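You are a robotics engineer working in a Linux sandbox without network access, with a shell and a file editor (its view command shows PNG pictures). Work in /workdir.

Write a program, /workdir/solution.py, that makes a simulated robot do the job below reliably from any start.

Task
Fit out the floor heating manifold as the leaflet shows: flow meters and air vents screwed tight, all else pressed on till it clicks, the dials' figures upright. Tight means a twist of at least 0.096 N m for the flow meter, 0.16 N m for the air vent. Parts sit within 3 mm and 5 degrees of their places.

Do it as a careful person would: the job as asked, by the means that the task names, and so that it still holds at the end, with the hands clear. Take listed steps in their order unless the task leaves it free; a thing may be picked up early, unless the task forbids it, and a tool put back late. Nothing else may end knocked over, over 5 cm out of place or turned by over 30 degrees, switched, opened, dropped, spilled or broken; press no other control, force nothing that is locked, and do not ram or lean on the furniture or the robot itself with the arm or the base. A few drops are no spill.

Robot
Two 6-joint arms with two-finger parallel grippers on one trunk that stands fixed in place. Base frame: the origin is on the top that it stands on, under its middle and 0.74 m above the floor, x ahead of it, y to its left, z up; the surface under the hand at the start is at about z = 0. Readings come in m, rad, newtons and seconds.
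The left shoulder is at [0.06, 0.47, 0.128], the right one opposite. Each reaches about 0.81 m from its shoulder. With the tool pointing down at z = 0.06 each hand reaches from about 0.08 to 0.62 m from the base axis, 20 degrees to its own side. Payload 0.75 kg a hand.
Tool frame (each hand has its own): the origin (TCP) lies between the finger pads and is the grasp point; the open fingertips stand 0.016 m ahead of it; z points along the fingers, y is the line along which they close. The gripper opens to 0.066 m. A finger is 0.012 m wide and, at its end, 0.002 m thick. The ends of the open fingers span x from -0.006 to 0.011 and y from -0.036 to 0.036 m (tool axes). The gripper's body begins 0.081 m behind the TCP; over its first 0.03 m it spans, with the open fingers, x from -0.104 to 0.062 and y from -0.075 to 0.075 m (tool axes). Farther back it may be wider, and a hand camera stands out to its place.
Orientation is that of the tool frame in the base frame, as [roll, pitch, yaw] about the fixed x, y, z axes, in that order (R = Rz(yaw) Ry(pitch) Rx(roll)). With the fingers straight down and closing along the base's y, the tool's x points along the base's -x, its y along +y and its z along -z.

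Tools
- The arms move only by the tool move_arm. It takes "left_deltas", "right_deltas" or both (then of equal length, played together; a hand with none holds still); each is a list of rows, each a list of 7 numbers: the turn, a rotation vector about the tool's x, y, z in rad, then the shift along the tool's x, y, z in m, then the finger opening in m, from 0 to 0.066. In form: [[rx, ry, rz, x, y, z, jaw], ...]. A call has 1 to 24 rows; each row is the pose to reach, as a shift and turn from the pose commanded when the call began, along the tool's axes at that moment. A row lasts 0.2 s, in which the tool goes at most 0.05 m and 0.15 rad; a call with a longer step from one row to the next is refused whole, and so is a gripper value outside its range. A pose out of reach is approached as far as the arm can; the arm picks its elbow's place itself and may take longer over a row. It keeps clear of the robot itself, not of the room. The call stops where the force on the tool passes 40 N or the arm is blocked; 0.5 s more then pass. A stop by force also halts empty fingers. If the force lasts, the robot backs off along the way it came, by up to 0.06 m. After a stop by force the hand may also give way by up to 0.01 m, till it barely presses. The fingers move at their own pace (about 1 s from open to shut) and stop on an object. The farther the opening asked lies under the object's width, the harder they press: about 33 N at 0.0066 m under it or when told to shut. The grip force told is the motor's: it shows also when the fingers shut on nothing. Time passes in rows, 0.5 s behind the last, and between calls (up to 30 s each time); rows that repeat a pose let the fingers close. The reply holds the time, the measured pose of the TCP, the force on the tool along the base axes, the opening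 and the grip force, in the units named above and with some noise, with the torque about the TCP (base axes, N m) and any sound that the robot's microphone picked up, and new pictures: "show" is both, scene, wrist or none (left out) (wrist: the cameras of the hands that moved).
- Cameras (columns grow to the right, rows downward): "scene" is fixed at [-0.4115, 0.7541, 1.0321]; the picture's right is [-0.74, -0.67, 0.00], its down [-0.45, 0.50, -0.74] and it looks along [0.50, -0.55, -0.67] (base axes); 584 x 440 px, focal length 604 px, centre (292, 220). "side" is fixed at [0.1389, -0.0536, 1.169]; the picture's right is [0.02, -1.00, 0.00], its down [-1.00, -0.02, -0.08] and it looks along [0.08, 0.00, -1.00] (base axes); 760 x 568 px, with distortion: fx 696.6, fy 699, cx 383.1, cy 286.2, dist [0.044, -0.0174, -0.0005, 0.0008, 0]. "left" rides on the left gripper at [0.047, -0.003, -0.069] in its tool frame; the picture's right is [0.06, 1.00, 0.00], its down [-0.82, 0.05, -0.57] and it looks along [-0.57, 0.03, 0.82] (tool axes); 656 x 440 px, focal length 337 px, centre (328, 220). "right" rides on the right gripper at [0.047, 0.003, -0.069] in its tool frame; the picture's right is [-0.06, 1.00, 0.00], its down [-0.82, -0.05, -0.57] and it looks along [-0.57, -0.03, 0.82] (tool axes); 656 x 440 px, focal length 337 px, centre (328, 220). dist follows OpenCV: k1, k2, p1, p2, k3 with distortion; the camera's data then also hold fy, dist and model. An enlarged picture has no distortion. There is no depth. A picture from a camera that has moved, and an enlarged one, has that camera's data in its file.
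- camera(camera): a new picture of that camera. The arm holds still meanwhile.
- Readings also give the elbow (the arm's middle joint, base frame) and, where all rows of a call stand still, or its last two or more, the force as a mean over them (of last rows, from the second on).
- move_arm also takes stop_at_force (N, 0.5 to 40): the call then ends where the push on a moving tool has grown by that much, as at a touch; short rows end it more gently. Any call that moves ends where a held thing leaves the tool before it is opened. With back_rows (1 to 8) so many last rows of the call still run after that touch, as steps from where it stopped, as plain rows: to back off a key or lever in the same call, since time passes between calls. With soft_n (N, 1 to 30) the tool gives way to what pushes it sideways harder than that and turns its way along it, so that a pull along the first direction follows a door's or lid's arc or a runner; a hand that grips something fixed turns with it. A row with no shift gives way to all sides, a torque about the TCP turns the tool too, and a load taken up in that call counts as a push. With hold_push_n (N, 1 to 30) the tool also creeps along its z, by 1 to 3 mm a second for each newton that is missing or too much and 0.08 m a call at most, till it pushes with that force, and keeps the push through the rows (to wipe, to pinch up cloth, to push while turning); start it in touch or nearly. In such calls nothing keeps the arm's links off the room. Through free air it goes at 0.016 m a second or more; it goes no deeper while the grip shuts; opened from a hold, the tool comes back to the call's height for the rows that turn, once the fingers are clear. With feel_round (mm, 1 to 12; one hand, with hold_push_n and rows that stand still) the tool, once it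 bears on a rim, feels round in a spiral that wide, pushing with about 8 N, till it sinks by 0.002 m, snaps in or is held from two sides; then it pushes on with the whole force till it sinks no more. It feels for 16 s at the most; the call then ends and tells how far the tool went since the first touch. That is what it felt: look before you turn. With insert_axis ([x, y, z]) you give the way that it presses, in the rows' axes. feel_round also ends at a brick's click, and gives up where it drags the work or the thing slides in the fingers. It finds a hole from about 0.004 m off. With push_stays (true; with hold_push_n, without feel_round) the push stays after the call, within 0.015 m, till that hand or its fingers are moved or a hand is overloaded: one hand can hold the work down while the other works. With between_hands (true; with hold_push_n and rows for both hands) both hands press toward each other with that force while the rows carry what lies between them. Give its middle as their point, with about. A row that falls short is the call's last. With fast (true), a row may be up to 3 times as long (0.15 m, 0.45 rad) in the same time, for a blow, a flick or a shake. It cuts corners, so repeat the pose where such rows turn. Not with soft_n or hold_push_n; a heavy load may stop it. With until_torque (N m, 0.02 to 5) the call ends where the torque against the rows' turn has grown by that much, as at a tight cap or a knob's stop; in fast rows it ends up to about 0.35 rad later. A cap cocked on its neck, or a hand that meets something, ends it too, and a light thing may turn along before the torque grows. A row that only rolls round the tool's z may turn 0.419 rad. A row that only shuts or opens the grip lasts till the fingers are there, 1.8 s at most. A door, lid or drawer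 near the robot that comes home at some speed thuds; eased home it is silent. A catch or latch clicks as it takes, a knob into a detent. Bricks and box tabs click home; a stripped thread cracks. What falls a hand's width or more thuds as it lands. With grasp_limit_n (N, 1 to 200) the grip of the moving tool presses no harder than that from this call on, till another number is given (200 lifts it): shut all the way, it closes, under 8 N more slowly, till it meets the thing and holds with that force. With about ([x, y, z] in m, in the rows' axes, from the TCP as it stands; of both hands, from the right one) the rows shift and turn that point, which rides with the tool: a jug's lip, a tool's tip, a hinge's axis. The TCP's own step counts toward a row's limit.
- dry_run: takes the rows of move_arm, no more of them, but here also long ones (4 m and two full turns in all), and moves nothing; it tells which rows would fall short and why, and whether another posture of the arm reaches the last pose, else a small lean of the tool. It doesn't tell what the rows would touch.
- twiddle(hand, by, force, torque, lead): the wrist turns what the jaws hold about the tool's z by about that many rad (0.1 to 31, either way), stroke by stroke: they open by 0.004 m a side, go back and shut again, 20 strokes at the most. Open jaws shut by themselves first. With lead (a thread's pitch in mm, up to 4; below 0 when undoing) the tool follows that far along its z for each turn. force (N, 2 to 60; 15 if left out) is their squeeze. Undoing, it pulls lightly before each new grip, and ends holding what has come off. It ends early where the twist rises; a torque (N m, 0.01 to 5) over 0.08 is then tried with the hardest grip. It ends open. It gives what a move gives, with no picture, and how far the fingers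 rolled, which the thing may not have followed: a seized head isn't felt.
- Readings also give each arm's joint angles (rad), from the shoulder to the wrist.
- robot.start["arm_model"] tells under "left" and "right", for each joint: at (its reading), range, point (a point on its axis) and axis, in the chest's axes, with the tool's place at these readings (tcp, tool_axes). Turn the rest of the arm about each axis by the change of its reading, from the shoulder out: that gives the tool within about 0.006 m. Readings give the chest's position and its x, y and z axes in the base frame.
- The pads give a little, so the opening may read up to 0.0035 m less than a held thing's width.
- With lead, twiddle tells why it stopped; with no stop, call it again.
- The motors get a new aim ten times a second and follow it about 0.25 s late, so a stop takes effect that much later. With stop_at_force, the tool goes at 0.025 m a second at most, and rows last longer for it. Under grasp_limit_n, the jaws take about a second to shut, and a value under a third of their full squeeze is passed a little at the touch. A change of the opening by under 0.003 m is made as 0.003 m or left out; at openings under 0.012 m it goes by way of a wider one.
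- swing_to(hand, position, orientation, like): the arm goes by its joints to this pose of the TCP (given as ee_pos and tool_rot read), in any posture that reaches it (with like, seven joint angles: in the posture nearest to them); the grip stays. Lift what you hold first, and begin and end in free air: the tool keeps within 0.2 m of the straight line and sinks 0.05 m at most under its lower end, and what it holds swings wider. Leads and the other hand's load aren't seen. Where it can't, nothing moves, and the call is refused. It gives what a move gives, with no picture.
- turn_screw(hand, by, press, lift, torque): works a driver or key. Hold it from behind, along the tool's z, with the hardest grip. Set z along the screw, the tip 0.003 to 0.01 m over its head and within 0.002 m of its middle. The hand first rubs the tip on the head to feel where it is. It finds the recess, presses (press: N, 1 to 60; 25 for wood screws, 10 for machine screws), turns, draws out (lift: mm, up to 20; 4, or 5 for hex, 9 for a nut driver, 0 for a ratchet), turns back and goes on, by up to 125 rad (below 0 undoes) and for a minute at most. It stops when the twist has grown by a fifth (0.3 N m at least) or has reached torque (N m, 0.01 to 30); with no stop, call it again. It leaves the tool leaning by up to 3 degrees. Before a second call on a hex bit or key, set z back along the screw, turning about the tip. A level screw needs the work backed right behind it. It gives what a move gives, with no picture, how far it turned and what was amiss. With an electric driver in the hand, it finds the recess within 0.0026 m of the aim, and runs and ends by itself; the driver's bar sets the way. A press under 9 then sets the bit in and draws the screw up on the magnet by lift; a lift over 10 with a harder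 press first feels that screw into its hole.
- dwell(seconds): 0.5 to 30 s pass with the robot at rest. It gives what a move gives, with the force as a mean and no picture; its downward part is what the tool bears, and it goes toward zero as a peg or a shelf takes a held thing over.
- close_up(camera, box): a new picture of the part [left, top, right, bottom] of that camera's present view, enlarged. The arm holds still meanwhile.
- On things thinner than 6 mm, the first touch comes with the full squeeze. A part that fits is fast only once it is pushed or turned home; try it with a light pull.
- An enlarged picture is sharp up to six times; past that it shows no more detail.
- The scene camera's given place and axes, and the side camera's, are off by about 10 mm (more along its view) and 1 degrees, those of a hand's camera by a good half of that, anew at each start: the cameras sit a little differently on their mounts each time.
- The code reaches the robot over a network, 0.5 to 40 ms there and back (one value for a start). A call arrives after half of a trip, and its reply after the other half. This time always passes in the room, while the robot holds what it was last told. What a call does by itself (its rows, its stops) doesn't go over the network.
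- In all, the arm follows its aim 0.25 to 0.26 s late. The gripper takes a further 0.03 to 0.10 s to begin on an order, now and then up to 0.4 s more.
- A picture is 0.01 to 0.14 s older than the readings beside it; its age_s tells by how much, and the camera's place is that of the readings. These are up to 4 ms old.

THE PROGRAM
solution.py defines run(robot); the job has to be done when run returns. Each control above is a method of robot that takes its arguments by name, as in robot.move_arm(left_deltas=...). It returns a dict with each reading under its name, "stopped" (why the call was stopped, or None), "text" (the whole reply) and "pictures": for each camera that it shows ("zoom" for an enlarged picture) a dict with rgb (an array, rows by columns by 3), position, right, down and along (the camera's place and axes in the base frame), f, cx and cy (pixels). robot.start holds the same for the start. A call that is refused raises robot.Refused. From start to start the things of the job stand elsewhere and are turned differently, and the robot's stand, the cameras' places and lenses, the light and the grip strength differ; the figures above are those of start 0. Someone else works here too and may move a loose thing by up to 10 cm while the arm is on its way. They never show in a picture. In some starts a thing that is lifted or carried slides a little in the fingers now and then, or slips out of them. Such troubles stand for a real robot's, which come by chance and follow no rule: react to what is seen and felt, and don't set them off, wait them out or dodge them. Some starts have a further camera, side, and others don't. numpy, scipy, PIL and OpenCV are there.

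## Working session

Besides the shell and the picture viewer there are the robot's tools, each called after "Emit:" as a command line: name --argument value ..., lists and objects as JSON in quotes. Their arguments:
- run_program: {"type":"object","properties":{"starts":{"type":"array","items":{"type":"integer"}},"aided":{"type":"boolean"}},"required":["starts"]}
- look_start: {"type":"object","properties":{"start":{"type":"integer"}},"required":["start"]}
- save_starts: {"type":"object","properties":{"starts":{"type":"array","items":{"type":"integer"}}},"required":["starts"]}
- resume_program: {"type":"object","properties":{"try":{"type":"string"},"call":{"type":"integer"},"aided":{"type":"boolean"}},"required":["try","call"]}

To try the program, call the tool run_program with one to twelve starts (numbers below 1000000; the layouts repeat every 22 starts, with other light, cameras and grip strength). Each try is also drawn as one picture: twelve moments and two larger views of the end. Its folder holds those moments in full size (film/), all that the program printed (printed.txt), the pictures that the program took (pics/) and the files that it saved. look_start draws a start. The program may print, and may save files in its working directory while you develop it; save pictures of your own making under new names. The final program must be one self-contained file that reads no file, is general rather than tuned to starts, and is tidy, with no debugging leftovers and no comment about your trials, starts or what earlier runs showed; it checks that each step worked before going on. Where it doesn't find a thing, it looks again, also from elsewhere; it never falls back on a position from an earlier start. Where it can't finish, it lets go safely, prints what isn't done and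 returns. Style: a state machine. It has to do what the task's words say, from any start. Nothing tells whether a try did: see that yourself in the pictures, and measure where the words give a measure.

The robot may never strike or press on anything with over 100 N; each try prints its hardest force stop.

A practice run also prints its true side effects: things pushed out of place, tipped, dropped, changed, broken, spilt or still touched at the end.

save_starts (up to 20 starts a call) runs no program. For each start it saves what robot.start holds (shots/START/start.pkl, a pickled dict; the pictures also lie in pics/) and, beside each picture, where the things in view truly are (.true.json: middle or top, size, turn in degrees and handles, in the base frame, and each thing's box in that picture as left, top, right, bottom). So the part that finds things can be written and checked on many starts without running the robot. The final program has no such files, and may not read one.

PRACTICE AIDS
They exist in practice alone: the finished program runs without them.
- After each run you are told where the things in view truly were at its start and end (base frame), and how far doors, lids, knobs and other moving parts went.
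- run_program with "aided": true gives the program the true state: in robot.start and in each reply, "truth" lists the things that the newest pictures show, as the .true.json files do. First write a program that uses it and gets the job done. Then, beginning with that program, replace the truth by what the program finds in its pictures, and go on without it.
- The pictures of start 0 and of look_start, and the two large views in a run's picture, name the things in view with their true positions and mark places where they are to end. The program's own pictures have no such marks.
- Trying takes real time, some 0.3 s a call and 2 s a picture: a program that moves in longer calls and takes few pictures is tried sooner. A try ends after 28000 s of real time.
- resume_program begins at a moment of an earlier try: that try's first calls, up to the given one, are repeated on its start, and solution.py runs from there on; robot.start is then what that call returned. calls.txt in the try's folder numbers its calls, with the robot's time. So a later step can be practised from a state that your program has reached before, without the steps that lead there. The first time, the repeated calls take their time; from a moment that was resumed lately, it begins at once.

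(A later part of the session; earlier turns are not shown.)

```bash
cd /workdir && cat src/d_view.py src/d_xfind.py
```

```text
# ---------------------------------------------------------------- pictures

@dataclass
class Fit:
    pose: Pose
    information: np.ndarray  # on a twist about the pivot, from the picture alone
    share: float             # of the edge points in view that were found
    count: int               # of the edge points in view


class View:
    """A picture, the pose of its camera (right, down, along) and the pixels that the hand hides."""

    def __init__(self, picture, camera):
        self.rgb = picture["rgb"]
        self.f, self.centre = picture["f"], np.array([picture["cx"], picture["cy"]]) - 0.5
        self.camera, self.anchored = camera, False
        self.hidden = np.zeros(self.rgb.shape[:2], np.uint8)
        self.size = np.array(self.rgb.shape[1::-1])
        level = max(float(np.median(self.rgb[::8, ::8].max(2))), 60.0)
        self.smooth = cv2.GaussianBlur(self.rgb.astype(np.float32) / level, (0, 0), 0.7)

    def project(self, points):
        local = self.camera.inv(points)
        return local[..., :2] / np.maximum(local[..., 2:], 1e-3) * self.f + self.centre

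    def rays(self, pixels):
        flat = (np.asarray(pixels, float) - self.centre) / self.f
        return np.concatenate([flat, np.ones_like(flat[..., :1])], -1) @ self.camera.R.T

    def on_level(self, pixels, height):
        rays = self.rays(pixels)
        return self.camera.p + rays * (height - self.camera.p[2]) / np.minimum(rays[..., 2:], -1e-3)

    def hide(self, points, margin=3):
        """Marks the hull of these points as hidden."""
        depth = self.camera.inv(points)[:, 2] - 0.02
        ahead, behind = depth > 0, depth <= 0
        if not ahead.any():
            return
        share = (depth[ahead, None] / (depth[ahead, None] - depth[behind]))[..., None]
        cuts = points[ahead, None] + share * (points[behind] - points[ahead, None])
        hull = cv2.convexHull(self.project(np.r_[points[ahead], cuts.reshape(-1, 3)]).round().astype(np.int32))
        cv2.fillConvexPoly(self.hidden, hull, 1)
        cv2.polylines(self.hidden, [hull], True, 1, 2 * margin)

    def shows(self, pixels, border=2):
        inside = ((pixels >= border) & (pixels <= self.size - 1 - border)).all(-1)
        return inside & (self.at(self.hidden, pixels) == 0)

    def at(self, image, pixels):
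        index = np.clip(np.rint(pixels), 0, self.size - 1).astype(int)
        return image[index[..., 1], index[..., 0]]

    def trace(self, edges):
        """The edge points in view, their pixels and their outward normals in the picture."""
        pixels = self.project(edges.point)
        keep = self.shows(pixels)
        edges, pixels = edges[keep], pixels[keep]
        along = unit(self.project(edges.point + 1e-4 * edges.along) - pixels)
        normals = np.c_[along[:, 1], -along[:, 0]]
        outward = ((self.project(edges.point + 1e-4 * edges.out) - pixels) * normals).sum(1)
        return edges, pixels, normals * np.where(outward < 0, -1, 1)[:, None]

    def crossings(self, pixels, normals, material, reach):
        """Offsets along each normal at which the material seems to end, and their strengths."""
        offsets = np.arange(-reach - 2, reach + 3)
        sideways = np.c_[normals[:, 1], -normals[:, 0]]
        line = pixels[:, None] + offsets[None, :, None] * normals[:, None]
        values = 0
        for side in (-1.2, 0, 1.2):
            where = (line + side * sideways[:, None]).astype(np.float32)
            values = values + cv2.remap(self.smooth, where, None, cv2.INTER_LINEAR, borderMode=cv2.BORDER_REPLICATE)
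        values = np.einsum("ijk,ik->ij", values, MIX[material]) / 3
        slope = (values[:, 2:] - values[:, :-2]) / 2
        left, middle, right = slope[:, :-2], slope[:, 1:-1], slope[:, 2:]
        peak = (middle > left) & (middle >= right) & (middle > 0.008) & self.shows(line[:, 2:-2], 1)
        fine = 0.5 * (left - right) / np.minimum(left - 2 * middle + right, -1e-9)
        strength = np.where(peak, middle ** 2 / (middle ** 2 + 0.03 ** 2), 0)
        best = np.argsort(-strength, 1)[:, :4]
        return np.take_along_axis(offsets[2:-2] + np.clip(fine, -1, 1), best, 1), np.take_along_axis(strength, best, 1)

    def fit(self, edges_at, pose, pivot, spread, reaches=(8, 3)):
        """Moves a model onto its edges in the picture.

        edges_at(pose) gives the model's edges. The columns of spread are the twists
        about the pivot by which the pose may be off, one standard deviation each.
        """
        start, state = pose, np.zeros(spread.shape[1])
        for reach in reaches:
            edges, pixels, normals = self.trace(edges_at(pose))
            if len(edges) < 12:
                return Fit(pose, np.zeros((6, 6)), 0.0, len(edges))
            offsets, strengths = self.crossings(pixels, normals, edges.material, reach)
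            local = self.camera.inv(edges.point)
            pull = np.c_[normals, -(normals * local[:, :2]).sum(1) / local[:, 2]] * (self.f / local[:, 2:])
            pull = pull @ self.camera.R.T
            slopes = np.c_[np.cross(edges.point - pivot - (spread @ state)[3:], pull), pull]
            rows, base = slopes @ spread, state
            for width in np.geomspace(reach * 0.6, max(0.8, reach * 0.15), 8):
                miss = offsets - (rows @ (state - base))[:, None]
                odds = strengths * np.exp(-0.5 * (miss / width) ** 2)
                odds = odds / (odds.sum(1, keepdims=True) + 0.15)
                weight, trust = odds.sum(1), 0.25 / width ** 2
                normal = trust * (rows.T * weight) @ rows + np.eye(len(state))
                state = state + np.linalg.solve(normal, trust * rows.T @ (odds * miss).sum(1) - state)
            pose = start.twisted(spread @ state, pivot)
        found = (np.minimum(2 * strengths, 1) * (np.abs(miss) < 1.3)).max(1)
        return Fit(pose, trust * (slopes.T * weight) @ slopes, float(found.mean()), len(edges))

    def search(self, edges, reach, turns=(0,), scales=(1,), shrink=2, keep=3):
        """The best slides of a model across the picture, as (pixels before, pixels after) of its edge points."""
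        edges, pixels, normals = self.trace(edges)
        if len(edges) < 12:
            return []
        pick = np.linspace(0, len(edges) - 1, min(len(edges), 250)).astype(int)
        edges, pixels, normals = edges[pick], pixels[pick], normals[pick]
        small = cv2.resize(self.smooth, None, fx=1 / shrink, fy=1 / shrink, interpolation=cv2.INTER_AREA)
        free = cv2.resize(self.hidden, small.shape[1::-1], interpolation=cv2.INTER_NEAREST) == 0
        span = int(np.ceil(reach / shrink))
        sectors = np.rint(np.arctan2(normals[:, 1], normals[:, 0]) / (np.pi / 6)).astype(int) % 12
        maps = {}
        for material in set(edges.material):
            mixed = small @ MIX[material]
            du, dv = (cv2.Sobel(mixed, cv2.CV_32F, *order, scale=1 / 8) for order in ((1, 0), (0, 1)))
            for sector in set(sectors[edges.material == material]):
                c, s, _ = heading(sector * np.pi / 6)
                slope = np.maximum(c * du + s * dv - np.abs(c * dv - s * du), 0)
                value = np.where(free, slope / (slope + 0.03), 0.15).astype(np.float32)
                maps[material, sector] = np.pad(cv2.GaussianBlur(value, (0, 0), 1.0), span, constant_values=0.15)
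        middle, results = pixels.mean(0), []
        for angle in turns:
            for scale in scales:
                moved = middle + scale * (pixels - middle) @ turn(angle * Z)[:2, :2].T
                cells = np.clip((moved + 0.5) // shrink, 0, np.array(small.shape[1::-1]) - 1).astype(int)
                total = sum(maps[m, s][v:v + 2 * span + 1, u:u + 2 * span + 1]
                            for m, s, (u, v) in zip(edges.material, sectors, cells))
                peaks = np.argwhere(total == cv2.dilate(total, np.ones((7, 7))))
                results += [(total[v, u], moved + (np.array([u, v]) - span) * shrink) for v, u in peaks]
        results.sort(key=lambda result: -result[0])
        chosen = []
        for _, after in results[:60]:
            if len(chosen) < keep and all(norm(after - other).mean() > 2.5 * shrink for other in chosen):
                chosen.append(after)
        return [(edges.point, after) for after in chosen]

    def locate(self, edges_at, pose, pivot, spread, reach, **options):
        """Like fit, for a model that may be up to reach pixels off."""
        best = Fit(pose, np.zeros((6, 6)), 0.0, 0)
        for points, pixels in self.search(edges_at(pose), reach, **options):
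            state = np.zeros(spread.shape[1])
            for _ in range(3):
                images = [self.project(Pose().twisted(spread @ (state + nudge), pivot)(points)).ravel()
                          for nudge in np.r_[[0 * state], 0.01 * np.eye(len(state))]]
                rows = (np.array(images[1:]) - images[0]).T / 0.01
                trust = 2.0 / len(points)
                state = state + np.linalg.solve(trust * rows.T @ rows + np.eye(len(state)),
                                                trust * rows.T @ (pixels.ravel() - images[0]) - state)
            shift = spread @ state
            result = self.fit(edges_at, pose.twisted(shift, pivot), pivot + shift[3:], spread, (10, 5, 3))
            if result.share * result.count ** 0.5 > best.share * best.count ** 0.5:
                best = result
        return best


# ---------------------------------------------------------------- finding loose parts

# For each material, the mean and the spread of red over green, blue over green and brightness,
# all as logarithms and against the colour of the table ("bright").
COLOURS = np.array([
    [(-0.03, 0.07, -1.10), (0.055, 0.07, 0.38)],
    [(0.80, -0.06, -0.90), (0.24, 0.12, 0.50)],
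    [(-0.45, 0.50, -0.30), (0.18, 0.18, 0.45)],
    [(0.20, -0.65, -0.45), (0.12, 0.22, 0.50)],
    [(-0.03, 0.085, 0.15), (0.04, 0.035, 0.30)],
    [(0.08, -0.17, 0.15), (0.055, 0.08, 0.25)],
    [(0.00, -0.01, -0.10), (0.025, 0.025, 0.28)]], np.float32)
WOOD, TABLE = MATERIALS.index("wood"), MATERIALS.index("bright")
TOPS = ((0.0, None), (BOARD_TOP * MM, Solids(BENCH_SOLIDS[:1])), (BLOCK_TOP * MM, Solids(BENCH_SOLIDS[1:2])))


def well_seen(points, eye):
    distance = norm(points - eye)
    return (distance < 0.5) & (eye[2] - points[..., 2] > 0.5 * distance)


class Finder:
    """Finds loose parts in one view: by their colours first, and then by their edges."""

    def __init__(self, view, standing, on_table):
        """standing: the solids that are no loose parts. on_table(points): whether they lie where parts can be."""
        self.view, self.eye, self.standing = view, view.camera.p, Solids(standing)
        hand = view.hidden.copy()
        for hull in self.standing.hulls()[2:]:
            view.hide(hull, 2)
        self.blocked = view.hidden > 0
        for hull in self.standing.hulls()[:2]:
            view.hide(hull, 1)
        bare, view.hidden = view.hidden == 0, hand
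        pixels = np.stack(np.meshgrid(*map(np.arange, view.size)), -1)[::4, ::4]
        points = view.on_level(pixels, 0)
        ground = cv2.resize((on_table(points) & well_seen(points, self.eye)).astype(np.uint8), view.size) > 0
        smooth = cv2.GaussianBlur(view.rgb.astype(np.float32), (0, 0), 0.8)
        table = bare & ground if (bare & ground).sum() > 5000 else hand == 0
        logs = np.log((smooth + 8) / (np.median(smooth[table][::7], 0) + 8))
        colour = logs @ np.float32([[1, 0, 1 / 3], [-1, -1, 1 / 3], [0, 1, 1 / 3]])
        odds = np.array([(1 + (((colour - mean) / spread) ** 2).sum(2) / 6) ** -4.5 / spread.prod() ** 0.7
                         for mean, spread in COLOURS])
        self.odds = odds / odds.sum(0)
        self.seeds = (self.odds[WOOD] + self.odds[TABLE] < 0.3) & ground & ~self.blocked

    def edges_of(self, kind):
        def edges_at(pose):
            edges = kind.shape.edges(pose, self.eye)
            return edges[~self.standing.covers(edges.point, self.eye)]
        return edges_at

    def colour_match(self, part):
        """The share of the part that is in sight, and the share of that which has the part's colours."""
        points, materials, areas = part.kind.shape.seen_dots(part.pose, self.eye)
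        pixels = self.view.project(points)
        seen = self.view.shows(pixels) & ~self.standing.covers(points, self.eye)
        odds = self.view.at(self.odds.transpose(1, 2, 0), pixels)[np.arange(len(points)), materials]
        return (areas * seen).sum() / (areas.sum() + 1e-9), (areas * seen * odds).sum() / ((areas * seen).sum() + 1e-9)

    def refine(self, part, reaches=(6, 3)):
        """The part moved onto its edges and how well it fits (0 to 1), or None where it is not seen."""
        spread = np.diag([0.02, 0.02, 0.12, 4 * MM, 4 * MM, 1.5 * MM])
        fit = self.view.fit(self.edges_of(part.kind), part.pose, part.middle, spread, reaches)
        found = Part(part.kind, fit.pose)
        in_sight, match = self.colour_match(found)
        if in_sight < 0.35 or match < 0.5 or fit.share < 0.45 or match + fit.share < 1.2:
            return None
        found.doubt = norm(found.middle - self.eye) ** 2 * 0.05 / in_sight ** 2
        return found, match * fit.share * in_sight ** 0.3

    def again(self, part):
        """The part, if it is still about where it was."""
        reach = (10 * MM + part.doubt) * self.view.f / norm(part.middle - self.eye)
        for points, pixels in self.view.search(self.edges_of(part.kind)(part.pose), reach, keep=2):
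            before, after = (self.view.on_level(where.mean(0), part.middle[2]) for where in (self.view.project(points), pixels))
            if found := self.refine(Part(part.kind, part.pose.shifted(after - before))):
                return found[0]
        return None

    def claim(self, part):
        """Takes the part's pixels out of the search."""
        outline = cv2.convexHull(self.view.project(part.pose(part.kind.shape.hull)).round().astype(np.int32))
        mask = cv2.fillConvexPoly(np.zeros(self.seeds.shape, np.uint8), outline, 1)
        self.blocked |= mask > 0
        self.seeds &= cv2.dilate(mask, np.ones((7, 7))) == 0

    def guesses(self, seed, kinds):
        """The kinds and poses that best explain the colours round a pixel."""
        view, margin = self.view, 200
        evidence = np.where(self.blocked, 0, 1.7 * self.odds[:WOOD] - 0.7 + 0.5 * self.odds[WOOD])
        evidence = np.pad(evidence, ((0, 0), (margin, margin), (margin, margin)))
        steps = np.arange(-27, 28, 3) * MM
        shifts = np.array([(x, y, 0) for x in steps for y in steps if math.hypot(x, y) < 28 * MM])
        material, guesses = self.odds[:WOOD, seed[1], seed[0]].argmax(), []
        for kind in kinds:
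            if MATERIALS[material] not in kind.shape.skin:
                continue
            for tilt in kind.rests:
                middle = view.on_level(seed, kind.at_rest(Z, tilt, 0, 0)(kind.shape.middle)[2])
                slides = np.rint(view.project(middle + shifts) - view.project(middle)).astype(int)
                best = (0, kind, None)
                for bearing in np.arange(0, 180 if kind.two_way else 360, 18 if tilt % 180 else 360) * DEG:
                    pose = kind.at_rest(middle, tilt, bearing, 0)
                    points, materials, areas = kind.shape.seen_dots(pose, self.eye, 2)
                    pixels = np.rint(view.project(points)).astype(int) + slides[:, None] + margin
                    pixels = np.clip(pixels, 0, view.size + 2 * margin - 1)
                    scores = evidence[materials, pixels[..., 1], pixels[..., 0]] @ areas
                    if scores.max() > best[0]:
                        best = (scores.max(), kind, pose.shifted(shifts[scores.argmax()]))
                guesses.append(best)
        guesses.sort(key=lambda guess: -guess[0])
        return [Part(kind, pose) for score, kind, pose in guesses[:3] if score > max(3, 0.6 * guesses[0][0])]

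    def on_tops(self, part):
        """The part as it would seem the same to the camera on each top where it could lie."""
        ray = part.middle - self.eye
        for level, top in TOPS:
            there = Part(part.kind, part.pose.shifted(ray * level / ray[2]))
            carried = top is None or top.gaps(np.r_[there.middle[:2], 0][None]).min() < 0
            if carried and self.standing.gaps(there.pose(part.kind.shape.dots[0][::5])).min() > -6 * MM:
                yield there

    def new_parts(self, kinds):
        """The parts of these kinds among the pixels not yet claimed."""
        parts = []
        for _ in range(24):
            thick = cv2.GaussianBlur(self.seeds.astype(np.float32), (0, 0), 3) * self.seeds
            seed = np.array(np.unravel_index(thick.argmax(), thick.shape))[::-1]
            if thick.max() < 0.4:
                break
            found = [self.refine(there) for guess in self.guesses(seed, kinds) for there in self.on_tops(guess)]
            found = max(filter(None, found), key=lambda result: result[1], default=None)
            if found:
                parts.append(found[0])
                self.claim(found[0])
            radius = (4 if found else 14) * MM * self.view.f / norm(self.view.on_level(seed, 0.02) - self.eye)
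            self.seeds &= cv2.circle(np.ones(thick.shape, np.uint8), seed.tolist(), int(radius) + 1, 0, -1) > 0
        return parts


def find_leaflet(views):
    """The leaflet's pose, as the one at which its border is most clearly brighter inside than outside."""
    def votes(poses):
        total = np.zeros(len(poses))
        sides = [np.array([pose(LEAFLET_BORDER.point + side * LEAFLET_BORDER.out) for pose in poses]) for side in (-gap, gap)]
        for view in views:
            hand = view.hidden.copy()
            for hull in BENCH.hulls():
                view.hide(hull, 2)
            inside, outside = (view.project(side) for side in sides)
            grey = cv2.GaussianBlur(view.smooth[..., 2], (0, 0), 1.0)
            step = np.clip(view.at(grey, inside) - view.at(grey, outside), -0.12, 0.12) - 0.03
            total += (step * view.shows(inside) * view.shows(outside)).sum(1)
            view.hidden = hand
        return total

    best, span = np.array([0.24, 0, 0]), np.array([0.09, 0.1, 10 * DEG])
    for counts, gap in (((21, 23, 11), 7 * MM), ((9, 9, 9), 3 * MM)):
        grid = np.stack(np.meshgrid(*map(np.linspace, best - span, best + span, counts)), -1).reshape(-1, 3)
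        scores = votes([Pose([x, y, 0], about_z(angle)) for x, y, angle in grid])
        best, span = grid[scores.argmax()], 2.4 * span / (np.array(counts) - 1)
    return Pose([*best[:2], 0], about_z(best[2])), scores.max()
```

```bash
cd /workdir && cat src/e_hand.py src/f_plan.py
```

```text
# ---------------------------------------------------------------- arm and hand

HANDS = ("left", "right")
SIDE = {"left": 1, "right": -1}
UPPER_ARM, FOREARM, HAND_LENGTH = np.array([0.05955, 0, 0.3]), 0.3, 0.1998
JOINT_RANGE = np.array([[-3.05, 3.05], [-1.81, 1.22], [0.04, 3.10], [-3.05, 3.05], [0.2, 2.19], [-3.05, 3.05]]).T
JAW_OPEN = 66 * MM


def shoulder(hand):
    return np.array([0.06, 0.47 * SIDE[hand], 0.128])


def links(hand, q):
    """Upper arm, forearm and tool at these six joint angles, as poses of shoulder, elbow and TCP."""
    upper = Pose(shoulder(hand), about_z(q[0]) @ about_y(q[1]))
    fore = upper @ Pose(UPPER_ARM, about_y(q[2]))
    wrist = fore @ Pose(FOREARM * Z, about_z(q[3]) @ about_y(q[4]) @ about_z(q[5]))
    return upper, fore, wrist.shifted(HAND_LENGTH * wrist.axis)


def forward(hand, q):
    return links(hand, q)[2]


def inverse(hand, pose):
    """The joint angles for a pose of the TCP, elbow up, or None where the arm is too short."""
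    x, y, z = pose.p - HAND_LENGTH * pose.axis - shoulder(hand)
    upper, offset = math.hypot(*UPPER_ARM), math.atan2(UPPER_ARM[0], UPPER_ARM[2])
    cosine = (x * x + y * y + z * z - upper ** 2 - FOREARM ** 2) / (2 * upper * FOREARM)
    if abs(cosine) > 1:
        return None
    bend, waist = math.acos(cosine), math.atan2(y, x)
    lean = math.atan2(math.hypot(x, y), z) - math.atan2(FOREARM * math.sin(bend), upper + FOREARM * cosine)
    M = (about_z(waist) @ about_y(lean + bend)).T @ pose.R
    return np.array([waist, lean - offset, bend + offset, math.atan2(M[1, 2], M[0, 2]),
                     math.acos(min(1, max(-1, M[2, 2]))), math.atan2(M[2, 1], -M[2, 0])])


def jacobian(function, values, step=1e-5):
    """How the pose that a function gives turns and shifts with each of its values."""
    here = function(values)
    columns = []
    for nudge in step * np.eye(len(values)):
        there = function(values + nudge)
        spin = there.R @ here.R.T
        columns.append(np.r_[spin[2, 1], spin[0, 2], spin[1, 0], there.p - here.p] / step)
    return np.array(columns).T


# Cross sections of a finger in mm, in tool axes: z, x from and to, y from and to beyond the half opening.
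FINGER = np.array([[16, -0.5, 9.5, -0.6, 2], [0, -6, 13, 0.8, 7.5], [-30, -15.7, 18.9, 3.5, 20.3],
                   [-44, -22, 28, 5, 29], [-66, -26, 33, 5.5, 29]]) * MM


def finger_hulls(jaw):
    """The corners of the fingers' outer and inner halves, in tool axes."""
    return [np.array([[x, side * (y + jaw / 2), z] for z, *rest in sections for x in rest[:2] for y in rest[2:]])
            for sections in (FINGER[:3], FINGER[2:]) for side in (-1, 1)]


def finger_edges(jaw):
    """The outlines of the fingers as the hand's own camera sees them, in tool axes."""
    pieces = []
    for side in (-1, 1):
        inner, outer, tip, back, front = (np.array([x * MM, side * (y * MM + jaw / 2), z * MM]) for x, y, z in (
            (-0.5, -0.6, 14.6), (9.5, -0.6, 14.6), (9.5, 0.1, 14.6), (-15.7, 3.5, -31.4), (18.9, 20.3, -31.4)))
        for start, end, inward, count in ((tip, front, -side * Y - X, 24), (inner, outer, side * Y - Z, 8),
                                          (inner, back, side * Y + X, 24)):
            share = (np.arange(count)[:, None] + 0.7) / (count + 0.4)
            pieces.append(Edges.of(start + share * (end - start), unit(end - start), inward, "bright"))
    return Edges.join(pieces)


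def picture_pose(picture):
    axes = np.array([picture["right"], picture["down"], picture["along"]]).T
    return Pose(picture["position"], Rotation.from_matrix(axes).as_matrix())


def read_pose(reply, hand):
    return Pose(reply[f"{hand}_ee_pos"], Rotation.from_euler("xyz", reply[f"{hand}_tool_rot"]).as_matrix())


def joint_signs(hand):
    return np.array([-SIDE[hand], 1, 1, -SIDE[hand], 1, -SIDE[hand]])


def read_joints(reply, hand):
    """The six joint readings, refined by the finer reading of the tool's pose."""
    q = np.delete(reply[f"{hand}_joint angles"], 2) * joint_signs(hand)
    weights = np.r_[1, 1, 1, 3, 3, 3]
    slopes = weights[:, None] * jacobian(lambda angles: forward(hand, angles), q)
    miss = weights * forward(hand, q).twist_to(read_pose(reply, hand))
    return q + np.linalg.solve(slopes.T @ slopes + 0.5 * np.eye(6), slopes.T @ miss)


class Calibration:
    """A Kalman filter on where the hands and their cameras truly are, in the manifold's frame.

    Its state is the manifold's place (x, y, z, turn) and, for each hand, the offsets of
    the joints, the error of the camera's mount and a small error that holds near one posture only.
    """
    NEARBY = np.r_[[0.12 * DEG] * 3, [0.5 * MM] * 3]
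    FLOOR = np.diag(np.r_[[0.05 * DEG] * 3, [0.15 * MM] * 3] ** 2)

    def __init__(self, start):
        per_hand = np.r_[np.array([1.2, 1, 1.2, 3, 3, 3, 0.5, 0.5, 0.3]) * DEG, [5 * MM] * 3, self.NEARBY]
        self.covariance = np.diag(np.r_[0.05, 0.08, 1 * MM, 2 * DEG, per_hand, per_hand] ** 2)
        self.state = np.r_[0.33, -0.05, np.zeros(38)]
        self.slot = {hand: [slice(4 + 18 * i + k, 10 + 18 * i + k) for k in (0, 6, 12)] for i, hand in enumerate(HANDS)}
        self.drawn = {hand: read_pose(start, hand).inv @ picture_pose(start["pictures"][hand]) for hand in HANDS}
        self.posture = {hand: np.zeros(6) for hand in HANDS}

    def bench(self, state=None):
        state = self.state if state is None else state
        return Pose(state[:3], about_z(state[3]))

    def offsets(self, hand):
        return self.state[self.slot[hand][0]]

    def nearness(self, hand, q):
        return math.exp(-((q - self.posture[hand]) ** 2).sum() / 0.5)

    def tool(self, hand, q, state=None):
        """Where the TCP is when the joints read q."""
        state = self.state if state is None else state
        offsets, _, nearby = (state[part] for part in self.slot[hand])
        pose = self.bench(state).inv @ forward(hand, q + offsets)
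        return pose.twisted(nearby * self.nearness(hand, q), pose.p)

    def mount(self, hand, state=None):
        state = self.state if state is None else state
        return self.drawn[hand].twisted(state[self.slot[hand][1]], self.drawn[hand].p)

    def camera(self, hand, q, state=None):
        return self.tool(hand, q, state) @ self.mount(hand, state)

    def joints(self, hand, pose):
        """What the joints read when the TCP is at this pose, or None where the arm is too short."""
        offsets, _, nearby = (self.state[part] for part in self.slot[hand])
        q = inverse(hand, self.bench() @ pose)
        if q is not None and (nearness := self.nearness(hand, q - offsets)) > 0.01:
            q = inverse(hand, self.bench() @ pose.twisted(-nearness * nearby, pose.p))
        return None if q is None else q - offsets

    def move_to(self, hand, q):
        part, kept = self.slot[hand][2], self.nearness(hand, q)
        self.state[part] *= kept
        self.covariance[part] *= kept
        self.covariance[:, part] *= kept
        self.covariance[part, part] += np.diag(self.NEARBY ** 2) * (1 - kept ** 2)
        self.posture[hand] = q

    def seeming(self, camera_at, pivot):
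        """Where a fixed point would seem to be to the camera as now believed, given the true state."""
        believed = camera_at(self.state)
        return lambda state: believed @ camera_at(state).inv @ Pose(pivot)

    def spread(self, camera_at, pivot):
        slopes = jacobian(self.seeming(camera_at, pivot), self.state)
        return np.linalg.cholesky(slopes @ self.covariance @ slopes.T + self.FLOOR)

    def absorb(self, camera_at, pivot, fit):
        """Takes in the fit of a model that is known to lie at the origin."""
        seeming, seen = self.seeming(camera_at, pivot), fit.pose @ Pose(pivot)
        information = np.linalg.solve(np.eye(6) + fit.information @ self.FLOOR, fit.information)
        state = self.state
        for _ in range(3):
            slopes = jacobian(seeming, state)
            cross = self.covariance @ slopes.T
            gain = cross @ np.linalg.solve(np.eye(6) + information @ slopes @ cross, information)
            state = self.state + gain @ (seeming(state).twist_to(seen) + slopes @ (state - self.state))
        covariance = self.covariance - gain @ cross.T
        self.state, self.covariance = state, (covariance + covariance.T) / 2


# ---------------------------------------------------------------- keeping clear

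def skin(x0, x1, y0, y1, z0, z1, step=16):
    """Points about a step apart on the faces of a box, from sizes in mm."""
    axes = [np.linspace(a, b, 2 + int((b - a) / step)) for a, b in ((x0, x1), (y0, y1), (z0, z1))]
    points = np.stack(np.meshgrid(*axes), -1).reshape(-1, 3)
    return points[((points == (x0, y0, z0)) | (points == (x1, y1, z1))).any(1)] * MM


def finger_probes():
    """Points on the finger at +y when the grip is shut, and the room that each of them needs."""
    sections = np.array([[-68, -20, 22, 6, 27], [-52, -26, 31, 5.5, 27], [-30, -17, 20, 3.5, 20.3],
                         [0, -8, 13, 0.5, 7.2], [15.5, -5, 10, 0, 2.3]])
    points = []
    for z in (15.5, 11, 6, 0, -7, -15, -24, -34, -44, -54, -66):
        x0, x1, y0, y1 = (np.interp(z, sections[:, 0], column) for column in sections[:, 1:].T)
        points += [(x, y, z) for x in np.linspace(x0, x1, 4) for y in (y0, y1)]
    points = np.array(points) * MM
    return points, np.clip(-points[:, 2] * 0.05, 0, 3 * MM)


FINGER_PROBES, FINGER_ROOM = finger_probes()
BODY_PROBES = np.concatenate([skin(-22, 25, -76, 76, -102, -75), skin(26, 63, -10, 10, -98, -71),
                              skin(-125, -62, -25, 25, -138, -92, 22), skin(-55, -30, -20, 20, -110, -86, 30)])


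AMPLE, GOOD, BEARABLE = 6 * MM, 2 * MM, -4 * MM  # ratings of a pose
STAND_OFF, HOVER, PLAY = 45 * MM, 10 * MM, 8 * MM
SPINS = np.arange(36) * 10 * DEG


def backed(tool, distance):
    return tool.shifted(-distance * tool.axis)


@dataclass
class Strokes:
    """The poses and postures, one of the spins apart, through which a hand turns a screwed part."""
    arm: "Arm"
    tools: tuple
    postures: tuple
    lean: float

    @property
    def angle(self):
        return max(0, len(self.tools) - 1) * SPINS[1]

    @property
    def value(self):
        return self.angle / (1 + 0.6 * abs(self.lean) * self.angle)

    @property
    def spin(self):
        return 0.135 if self.lean else 0.35


class Space:
    """The room as it is for one arm at one moment: what that arm reaches and what it keeps clear of."""

    def __init__(self, arm, solids):
        self.arm, self.solids = arm, Solids(solids)

    def posture(self, tool, spare=0.0):
        """The joint readings for this pose of the tool, or None if the arm has not that much to spare there."""
        q = self.arm.joints(tool)
        margin = np.array([0, 0, 0.5, 0, 0, 0]) + spare
        if q is None or (q < JOINT_RANGE[0] + margin).any() or (q > JOINT_RANGE[1] - spare).any():
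            return None
        return q

    def clearance(self, q, jaw, enough, load=None):
        """The room round arm, hand and the balls (points in tool axes, radii) that stand for a held part.

        Room over the table counts fourfold, as its height is known best.
        """
        _, fore, tool = (self.arm.calibration.bench().inv @ link for link in
                         links(self.arm.hand, q + self.arm.calibration.offsets(self.arm.hand)))
        finger = FINGER_PROBES + jaw / 2 * Y
        limbs = np.r_[fore(np.outer(np.linspace(0, FOREARM, 7), Z)), tool(np.outer((-0.135, -0.165), Z))]
        groups = [(tool(np.r_[finger, finger * (1, -1, 1)]), np.r_[FINGER_ROOM, FINGER_ROOM]),
                  (tool(BODY_PROBES), 4 * MM), (limbs, 48 * MM)]
        if load is not None:
            groups.append((tool(load[0]), load[1]))
        least = enough
        for points, radii in groups:
            over_table = (points[:, 2] - radii).min()
            least = self.solids.clearance(points, radii, min(least, 4 * over_table))
            if least < -6 * MM:
                break
        return least

    def rate(self, tools, jaw, floor=-math.inf):
        """How good it is to pass through these poses: the least clearance, less a little for an awkward posture."""
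        postures = [self.posture(tool, 0.09) for tool in tools]
        if any(q is None or np.abs(q - postures[0]).max() > 1.2 for q in postures):
            return -math.inf
        q = postures[0]
        awkward = MM * (0.5 * abs(q[3]) + 0.15 * abs(q[5]) + 4 * max(0, 0.95 - q[2]) + 4 * max(0, 0.6 - q[4])
                        + 8 * abs(tools[0].R[2, 1]))
        least = AMPLE
        for q in postures:
            if least - awkward > floor:
                least = self.clearance(q, jaw, least)
        return least - awkward

    def strokes(self, point, jaw):
        """The best clockwise stroke about the upright through a point: a long one, with little lean."""
        best = Strokes(self.arm, [], [], 0)
        for lean in np.array([0, 12, -12, 22, -22, 32, -32, 42]) * DEG:
            grip = Pose(R=DOWN @ about_y(lean)) @ Pose(-6 * MM * Z)
            ring, run = [], []
            for spin in SPINS:
                tool = Pose(point, about_z(-spin)) @ grip
                q = self.posture(tool, 0.1)
                clear = q is not None and self.posture(backed(tool, STAND_OFF), 0.05) is not None
                ring.append((tool, q) if clear and self.clearance(q, jaw, 3 * MM) > 2 * MM else None)
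            for stop in ring * 2:
                run = [] if not stop else run + [stop] if run and np.abs(stop[1] - run[-1][1]).max() < 0.6 else [stop]
                if len(run) > 3 and (strokes := Strokes(self.arm, *zip(*run), lean)).value > best.value:
                    best = strokes
            if best.angle > np.pi:
                break
        return best

    def vantage(self, centre, distance, worth):
        """The posture, among those that aim the camera at the centre, whose view is worth most, and that worth."""
        mount, best = self.arm.calibration.mount(self.arm.hand), (0, None)
        for yaw in np.arange(12) * np.pi / 6:
            for tilt in np.array([17, 0, -18, 35]) * DEG:
                R = about_z(yaw) @ DOWN @ about_y(tilt)
                tool = Pose(centre - R @ mount(distance * unit(np.array([0, -0.3, 1]))), R)
                q = self.posture(tool, 0.1)
                if q is not None and tool.p[2] > 0.1:
                    effort = 1 + 0.06 * np.abs(q - self.arm.q).sum()
                    value = worth(tool @ mount) / effort
                    if value > best[0] and self.clearance(q, JAW_OPEN, 0.02) >= 0.02:
                        best = (value, q)
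        return best

    def raised(self, q, height):
        tool = self.arm.calibration.tool(self.arm.hand, q)
        if tool.p[2] < height - 0.01:
            for inward in (0, 0.02, 0.05, 0.09):
                higher = self.posture(tool.shifted((height - tool.p[2]) * Z - inward * heading(q[0])))
                if higher is not None and np.abs(higher - q).max() < 1.2:
                    return [higher]
        return []

    def route(self, goal, jaw, load=None):
        """Postures through which the arm gets to the goal, or None if it finds no clear way."""
        start, room = self.arm.q, 20 * MM
        ends = [(forward(self.arm.hand, q).p, self.clearance(q, jaw, room, load)) for q in (start, goal)]
        folded = [np.array([q[0], -0.3, 1.6, 0, 1.6, q[5]]) for q in (start, goal)]
        best, best_lack, lowest = None, 6 * MM, 0.12 if norm(ends[0][0] - ends[1][0]) > 0.05 else 0
        for height, middle in ((lowest, []), (0.2, []), (0.26, []), (0.32, []), (0.26, folded), (0, folded)):
            path = [*self.raised(start, height), *middle, *self.raised(goal, height), goal]
            lack = 0
            for q in dense([start, *path], 0.035):
                place = forward(self.arm.hand, q).p
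                needed = min(room, *(there + 0.15 * norm(place - end) - 1 * MM for end, there in ends))
                lack = max(lack, needed - self.clearance(q, jaw, needed, load))
                if lack >= best_lack:
                    break
            if lack == 0:
                return path
            if lack < best_lack:
                best, best_lack = path, lack
        return best


def dense(path, step):
    """Postures along a path, no more than a step apart in any of the long joints, or thrice that in the wrist."""
    weights = np.array([1, 1, 1, 0.4, 0.4, 0.3])
    return np.concatenate([np.linspace(a, b, 2 + int((np.abs(b - a) * weights).max() / step))[1:]
                           for a, b in zip(path, path[1:])])
```

```bash
cd /workdir && cat src/g_arm.py src/h_room.py
```

```text
# ---------------------------------------------------------------- moving an arm

COMPLIANCE = np.array([2.2, 2.2, 2.2, 13, 8, 20]) * 1e-3  # rad per N m
REST = np.array([0.0, -0.3, 1.6, 0, 1.85, 0])


class Mishap(Exception):
    """A move that could not be made, or that did not end as it should."""


def joint_lag(hand, q, way):
    """How far the command has to lead each joint against sag and friction, moving this way (-1 to 1)."""
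    upper, fore, tool = links(hand, q)
    wrist = fore(FOREARM * Z)
    masses = ((0.8, (upper.p + fore.p) / 2), (0.7, (fore.p + wrist) / 2), (1.0, wrist + tool.R @ [-0.01, 0, 0.07]))
    joints = ((upper.p, Z, 0), (upper.p, upper.R[:, 1], 0), (fore.p, fore.R[:, 1], 1), (wrist, fore.axis, 2),
              (wrist, fore.R @ about_z(q[3])[:, 1], 2), (wrist, tool.axis, 2))
    load = np.array([sum(9.8 * mass * (axis[1] * (centre - point)[0] - axis[0] * (centre - point)[1])
                         for mass, centre in masses[first:]) for point, axis, first in joints])
    friction = 1e-3 * (np.array([1.8, 2.8, 3, 3.5, 4.3, 4]) + 1.5 * np.abs(load))
    return way * friction - COMPLIANCE * load - np.array([0, 0.0021, 0, 0, 0, 0])


class Arm:
    """One arm, moved by its joints so that their friction and give can be allowed for."""

    def __init__(self, robot, hand, calibration):
        self.robot, self.hand, self.calibration = robot, hand, calibration
        self.grip, self.heard = JAW_OPEN, ""
        self.take(robot.start)
        self.aim, self.in_step = self.q + joint_lag(hand, self.q, 0), False

    def take(self, reply):
        self.q = read_joints(reply, self.hand)
        self.jaw = reply[f"{self.hand}_opening"]
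        self.force = np.array(reply[f"{self.hand}_ft_force"])
        self.twist = -np.array(reply[f"{self.hand}_ft_torque"]) @ read_pose(reply, self.hand).axis
        self.heard += "".join(line for line in reply.get("text", "").splitlines() if line.startswith("heard"))

    @property
    def tool(self):
        return self.calibration.tool(self.hand, self.q)

    @property
    def at_rest(self):
        return np.abs(self.q - REST)[:3].max() < 0.2

    @property
    def solids(self):
        upper, fore, tool = (self.calibration.bench().inv @ link for link in links(self.hand, self.q))
        return (placed([box(-45, 100, -45, 45, 0, 340)], upper) + placed([post(0, 0, 48, 0, 340)], fore)
                + placed([box(-125, 63, -76, 76, -200, -70), box(-26, 31, -60, 60, -70, 16)], tool))

    def joints(self, pose):
        return self.calibration.joints(self.hand, pose)

    def reach(self, pose, near):
        q = self.joints(pose)
        if q is None or np.abs(q - near).max() > 1:
            raise Mishap("a pose is out of reach")
        return q

    def command(self, control, **arguments):
        try:
            reply = control(**arguments)
        except self.robot.Refused as refusal:
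            raise Mishap(f"refused: {refusal}") from None
        self.take(reply)
        if reply["stopped"]:
            self.aim, self.in_step = self.q, False
            raise Mishap(f"stopped: {reply['stopped']}")

    def swing(self, q):
        """Goes to a posture by an absolute command, after which the aim is known exactly."""
        aim = q + joint_lag(self.hand, q, np.tanh((q - self.q) / 0.02))
        pose = forward(self.hand, aim)
        self.command(self.robot.swing_to, hand=self.hand, position=pose.p.tolist(),
                     orientation=Rotation.from_matrix(pose.R).as_euler("xyz").tolist(),
                     like=np.insert(aim * joint_signs(self.hand), 2, 0).tolist())
        self.aim, self.in_step = aim, True

    def send(self, aims, **options):
        """Plays these joint aims, a row each."""
        for batch in np.array_split(np.array(aims), math.ceil(len(aims) / 24)):
            start = forward(self.hand, self.aim).inv
            steps = [start @ forward(self.hand, aim) for aim in batch]
            rows = np.array([[*turn_vector(step.R), *step.p, self.grip] for step in steps])
            self.command(self.robot.move_arm, **{f"{self.hand}_deltas": rows.tolist()}, **options)
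            self.aim = batch[-1]
            if np.abs(self.aim - self.q).max() > 0.15:
                self.aim, self.in_step = self.q, False
                raise Mishap("the arm fell short")

    def play(self, aims, step, spin=0.135):
        """Passes through these aims in rows of about this step and spin."""
        way = np.array([self.aim, *aims])
        way = np.concatenate([way[:1]] + [np.linspace(a, b, 2 + int(np.abs(b - a).max() / 0.1))[1:]
                                          for a, b in zip(way, way[1:])])
        poses = [forward(self.hand, aim) for aim in way]
        twists = np.array([a.twist_to(b) for a, b in zip(poses, poses[1:])])
        rows = np.max([norm(twists[:, :3]) / spin, norm(twists[:, 3:]) / step,
                       np.abs(np.diff(way[:, :5], axis=0)).max(1) / 0.17], 0)
        rows = np.r_[0, np.cumsum(rows + 1e-6)]
        moments = np.linspace(0, rows[-1], 1 + math.ceil(rows[-1]))[1:]
        aims = np.array([np.interp(moments, rows, joint) for joint in way.T]).T
        self.send(aims, **({"fast": True} if spin > 0.15 else {}))

    def lead(self, q, point, force):
        """How far the command has to lead the joints for the hand to press down with this force at a point."""
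        slopes = jacobian(lambda angles: self.calibration.tool(self.hand, angles), q)
        lever = point - self.calibration.tool(self.hand, q).p
        return COMPLIANCE * (slopes.T @ np.r_[np.cross(lever, -force * Z), -force * Z])

    def follow(self, path, step=0.045, spin=0.135, lead=0):
        """Moves through these postures."""
        aims, before, way = [], self.q, np.zeros(6)
        for q in path:
            way = np.clip(way + (q - before) / 0.004, -1, 1)
            lag = joint_lag(self.hand, q, way) + lead
            aims += [before + lag, q + lag]
            before = q
        self.play(aims, step, spin)

    def line(self, goal, step=0.02, within=None):
        """Moves the tool straight to a pose, and then corrects it till it is within so much of it."""
        start, path = self.tool, [self.q]
        count = 1 + int(norm(goal.p - start.p) / 0.015 + norm(start.twist_to(goal)[:3]) / 0.15)
        for k in range(count):
            path.append(self.reach(start.toward(goal, (k + 1) / count), path[-1]))
        self.follow(path[1:], step)
        for _ in range(4 if within else 0):
            if norm((goal.p - self.tool.p) * (1, 1, 0.4)) > within:
                self.nudge(path[-1])

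    def nudge(self, q):
        """A small correction: joints that have to turn back first take up their friction."""
        need, lag = q - self.q, self.aim - self.q
        edge = joint_lag(self.hand, q, 0.85 * np.sign(need))
        self.play([np.where(np.abs(need) < 0.0012, self.aim, q + np.where(need * (edge - lag) > 0, edge, lag))], 0.03)

    def press(self, tool, point, force):
        """Presses straight down through a point, with the tool at about this pose."""
        q = self.reach(tool, self.q)
        way = np.clip((self.reach(tool.shifted(-3 * MM * Z), q) - q) / 0.004, -1, 1)
        self.play([q + joint_lag(self.hand, q, way) + self.lead(q, point, force)], 3 * MM)

        self.grip = min(opening, JAW_OPEN)
        self.send([self.aim])


# ---------------------------------------------------------------- what is known of the room

@dataclass(eq=False)
class Seat:
    """A place on the manifold. The heights are those of the lower end of its part."""
    name: str
    kind: Kind
    spot: np.ndarray
    home: float          # when it is fitted
    entered: float       # when it rests in the seat, not yet pressed or screwed
    gate: float          # when it stands on the seat's rim
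    mouth: float         # when it is just free of the seat
    torque: float = 0.0  # the twist that makes it tight, if it is screwed
    filled: bool = False
    done: bool = False
    tries: int = 0

    def at(self, height, spin=0.0):
        return Pose(self.spot + height * Z, about_z(spin))

    @property
    def part(self):
        return Part(self.kind, self.at(self.home if self.done else self.entered))


def leaflet_seats():
    """All seats, in the order of the leaflet's steps."""
    def seat(where, kind, x, y, home, travel, gate, mouth=None, torque=0.0):
        heights = np.array([home, home + travel, gate, mouth or gate]) * MM
        return Seat(f"{kind.name} {where}", kind, np.array([x, y, 0]) * MM, *heights, torque)

    circuits = list(enumerate(CIRCUITS_Y, 1))
    bars = list(zip(("on the flow bar", "on the return bar"), BARS, (RED_DIAL, BLUE_DIAL)))
    return [*(seat(n, METER, FLOW_X, y, PORT_TOP - 9, 4, PORT_TOP, torque=0.096) for n, y in circuits),
            *(seat(n, COLLAR, FLOW_X, y, PORT_TOP, 2, PORT_TOP + 12, PORT_TOP + 53) for n, y in circuits),
            *(seat(bar, VENT, x, VENT_Y, level + VENT_RISE - 9, 4, level + VENT_RISE, torque=0.16)
              for bar, (x, level, _), _ in bars),
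            *(seat(n, RING, RETURN_X, y, VALVE_SHOULDER, 2, VALVE_TOP) for n, y in circuits),
            *(seat(n, ACTUATOR, RETURN_X, y, VALVE_SHOULDER + 4, 2, VALVE_SHOULDER + 12) for n, y in circuits),
            *(seat(bar, kind, x, POCKET_Y, level + POCKET_RISE - 16, 2, level + POCKET_RISE)
              for bar, (x, level, _), kind in bars)]


class Room:
    """The arms, the seats, the loose parts and the part in the hand, all in the manifold's frame."""

    def __init__(self, robot):
        self.robot, self.calibration = robot, Calibration(robot.start)
        self.arms = [Arm(robot, hand, self.calibration) for hand in HANDS]
        self.seats, self.loose = leaflet_seats(), []
        self.leaflet = Pose(0.2 * X)
        self.held = None  # a part, posed in the axes of the tool that holds it
        self.cells = np.array([(x, y, 0.015) for x in np.arange(-0.46, 0.48, 0.025) for y in np.arange(-0.8, 0.86, 0.025)])
        self.interest = np.zeros(len(self.cells))
        for arm in self.arms:
            self.sight_fingers(arm, robot.start["pictures"][arm.hand])

    def on_table(self, points):
        x, y, _ = np.moveaxis(self.calibration.bench()(points), -1, 0)
        return (x > -0.1) & (x < 0.74) & (np.abs(y) < 0.72)

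    @property
    def fixtures(self):
        return BENCH_SOLIDS + placed(ROOM_SOLIDS, self.calibration.bench().inv) + placed(LEAFLET_SOLIDS, self.leaflet)

    def standing(self, arm):
        """The solids that are no parts, as they are to this arm."""
        return self.fixtures + [solid for other in self.arms if other is not arm for solid in other.solids]

    def part_solids(self, without=()):
        return ([solid for seat in self.seats if seat.filled and seat not in without for solid in seat.part.solids]
                + [solid for part in self.loose if part not in without for solid in part.solids])

    def space(self, arm, *without):
        """The room for an arm to move in, without these parts and seats, the other arm being at rest."""
        return Space(arm, self.fixtures + self.part_solids(without))

    def sight_fingers(self, arm, picture):
        """Finds how the camera sits on the hand from where it sees the fingers."""
        mount_at, pivot = functools.partial(self.calibration.mount, arm.hand), np.zeros(3)
        fit = View(picture, mount_at()).locate(finger_edges(arm.jaw).placed, Pose(), pivot,
                                               self.calibration.spread(mount_at, pivot), 60, scales=(0.9, 0.95, 1, 1.05, 1.1))
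        if fit.share > 0.6:
            self.calibration.absorb(mount_at, pivot, fit)

    def look(self, arm):
        """A new view from this hand. What it shows of the manifold corrects the calibration."""
        picture = self.robot.camera(camera=arm.hand)["pictures"][arm.hand]
        self.calibration.move_to(arm.hand, arm.q)
        camera_at = functools.partial(self.calibration.camera, arm.hand, arm.q)
        view = View(picture, camera_at())
        for hull in finger_hulls(arm.jaw):
            view.hide(arm.tool(hull), 3)
        fingers = view.hidden.copy()
        if self.held:
            view.hide((arm.tool @ self.held.pose)(self.held.kind.shape.hull), 8)
        pivot = view.camera(0.2 * Z)
        spread = self.calibration.spread(camera_at, pivot)
        reach = 3 * norm(spread[3:]).max() * view.f / 0.2
        edges_at = functools.partial(self.landmarks, arm, view.camera.p)
        if reach > 14:
            fit = view.locate(edges_at, Pose(), pivot, spread, min(reach, 250), turns=(-0.08, 0, 0.08),
                              scales=(0.93, 1, 1.07), shrink=3)
        else:
            fit = view.fit(edges_at, Pose(), pivot, spread, (10, 3))
        view.anchored = fit.count > (300 if reach > 40 else 100) and fit.share > (0.68 if reach > 40 else 0.5)
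        if view.anchored:
            self.calibration.absorb(camera_at, pivot, fit)
        view.camera, view.hidden = camera_at(), fingers
        return view

    def landmarks(self, arm, eye, pose):
        """The edges of the manifold and of the parts fitted to it."""
        local = pose.inv(eye)
        edges = Edges.join([bench_edges(local), *(seat.kind.shape.edges(seat.part.pose, local, 2.5 * MM)
                                                  for seat in self.seats if seat.done)])
        return edges[~Solids(self.standing(arm) + self.part_solids()).covers(edges.point, local)].placed(pose)

    def finder(self, arm, view):
        return Finder(view, self.standing(arm) + self.part_solids(self.loose), self.on_table)

    def missing(self, kind):
        """How many parts of this kind are not accounted for."""
        return (kind.count - sum(seat.filled for seat in self.seats if seat.kind is kind)
                - sum(part.kind is kind for part in self.loose))

    def scan(self, arm, view):
        """Brings the list of loose parts up to date with a view."""
        finder = self.finder(arm, view)
        for part in sorted(self.loose, key=lambda part: norm(part.middle - finder.eye)):
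            in_sight = finder.colour_match(part)[0] * well_seen(part.middle, finder.eye)
            found = finder.again(part) if in_sight > 0.35 else None
            if found:
                finder.claim(found)
                if found.doubt < 1.5 * part.doubt or norm(found.middle - part.middle) > 12 * MM:
                    part.pose, part.doubt = found.pose, found.doubt
            elif in_sight > 0.75 and norm(part.middle - finder.eye) < 0.4:
                self.lose(part)
        kinds = [kind for kind in KINDS if not all(seat.filled for seat in self.seats if seat.kind is kind)]
        for found in finder.new_parts(kinds):
            twins = [part for part in self.loose if norm((part.middle - found.middle)[:2]) < 16 * MM + part.doubt / 2]
            if all(found.doubt < twin.doubt for twin in twins):
                self.loose = [part for part in self.loose if part not in twins] + [found]
        seen = self.sees(view, finder.standing, self.cells)
        self.interest[seen] *= np.where(norm(self.cells[seen] - finder.eye) < 0.4, 0.03, 0.3)

    def lose(self, part):
        """Strikes a part off the list and marks the table round it as worth a look."""
        self.loose = [other for other in self.loose if other is not part]
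        self.wonder(part.middle)

    def wonder(self, point=None):
        """Makes the whole table worth a look, and the more so near this point."""
        open_ground = self.on_table(self.cells)
        open_ground &= Solids(self.fixtures[2:]).gaps(self.cells).min(0) > 0.01
        x, y, _ = self.calibration.bench()(self.cells).T
        likely = np.where((x > 0) & (y < 0.48) & (y > -0.63), 1, 0.25)
        near = 0 if point is None else 8 * np.exp(-(norm((self.cells - point)[:, :2]) / 0.13) ** 2)
        self.interest = np.maximum(self.interest, (likely + near) * open_ground)

    @staticmethod
    def sees(view, solids, points):
        """Which of these points a view shows well enough to find a part there."""
        seen = well_seen(points, view.camera.p)
        for shift in (X, -X, Y, -Y):
            seen &= view.shows(view.project(points + 0.018 * shift))
        seen[seen] = ~solids.covers(points[seen], view.camera.p)
        return seen

    def vantage(self, arms, centre, distance, points, weights):
        """The arm and the posture from which most of these weighted points can be seen, or None."""
        best = (0, None, None)
        keep = (weights > 0.02 * weights.max()) & (norm(points - centre) < 0.4)
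        for arm in arms:
            solids = Solids(self.fixtures + self.part_solids(self.loose))
            view = View(self.robot.start["pictures"][arm.hand], self.calibration.mount(arm.hand))
            for hull in finger_hulls(JAW_OPEN):
                view.hide(hull)

            def worth(camera):
                view.camera = camera
                return weights[keep] @ self.sees(view, solids, points[keep])

            value, q = self.space(arm).vantage(centre, distance, worth)
            value *= 0.7 if arm.at_rest else 1
            if value > best[0]:
                best = (value, arm, q)
        return best[1:] if best[0] else None

    def next_vantage(self):
        """Where to look next for loose parts."""
        while self.interest.max() > 0.01:
            near = norm(self.cells[:, None, :2] - self.cells[None, self.interest > 0.01, :2]) < 0.13
            centre = self.cells[((near @ self.interest[self.interest > 0.01]) * self.interest ** 0.25).argmax()]
            found = (self.vantage(self.arms, centre, 0.33, self.cells, self.interest)
                     or self.vantage(self.arms, centre, 0.22, self.cells, self.interest))
            self.interest[norm(self.cells - centre) < 0.06] *= 0.4 if found else 0
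            if found:
                return found
        return None

    def sight_held(self, arm, view):
        """Finds how the part lies in the fingers. Tells whether it was seen."""
        shape, pose = self.held.kind.shape, arm.tool @ self.held.pose
        for doubt, options in ((1, {}), (2.5, {"turns": (-0.3, -0.15, 0, 0.15, 0.3), "scales": (0.88, 1, 1.13)})):
            spread = np.diag([1.5 * DEG, 4 * DEG * doubt, 1.5 * DEG, 2.5 * MM * doubt, 0.8 * MM, 2.5 * MM * doubt])
            fit = view.locate(lambda there: shape.edges(there, view.camera.p), pose, pose(shape.middle),
                              np.kron(np.eye(2), arm.tool.R) @ spread, 20 * doubt, **options)
            if fit.share > 0.55 or doubt > 1 and fit.share > 0.4:
                self.held.pose = arm.tool.inv @ fit.pose
                return True
        return False

    def sight_seated(self, arm, view, seat, height):
        """The pose of the part in a seat, expected at this height, or None if it is not seen there."""
        others = Solids(self.standing(arm) + self.part_solids([seat]))

        def edges_at(pose):
            edges = seat.kind.shape.edges(pose, view.camera.p)
            return edges[~others.covers(edges.point, view.camera.p)]

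        spread = np.diag([2 * DEG, 2 * DEG, 0.01 * DEG, 0.6 * MM, 0.6 * MM, 3 * MM])
        fit = view.locate(edges_at, seat.at(height), seat.at(height).p, spread, 16)
        return fit.pose if fit.share > 0.45 else None

    def read_dial(self, arm, view, dial):
        dial.read = True
        return True
```

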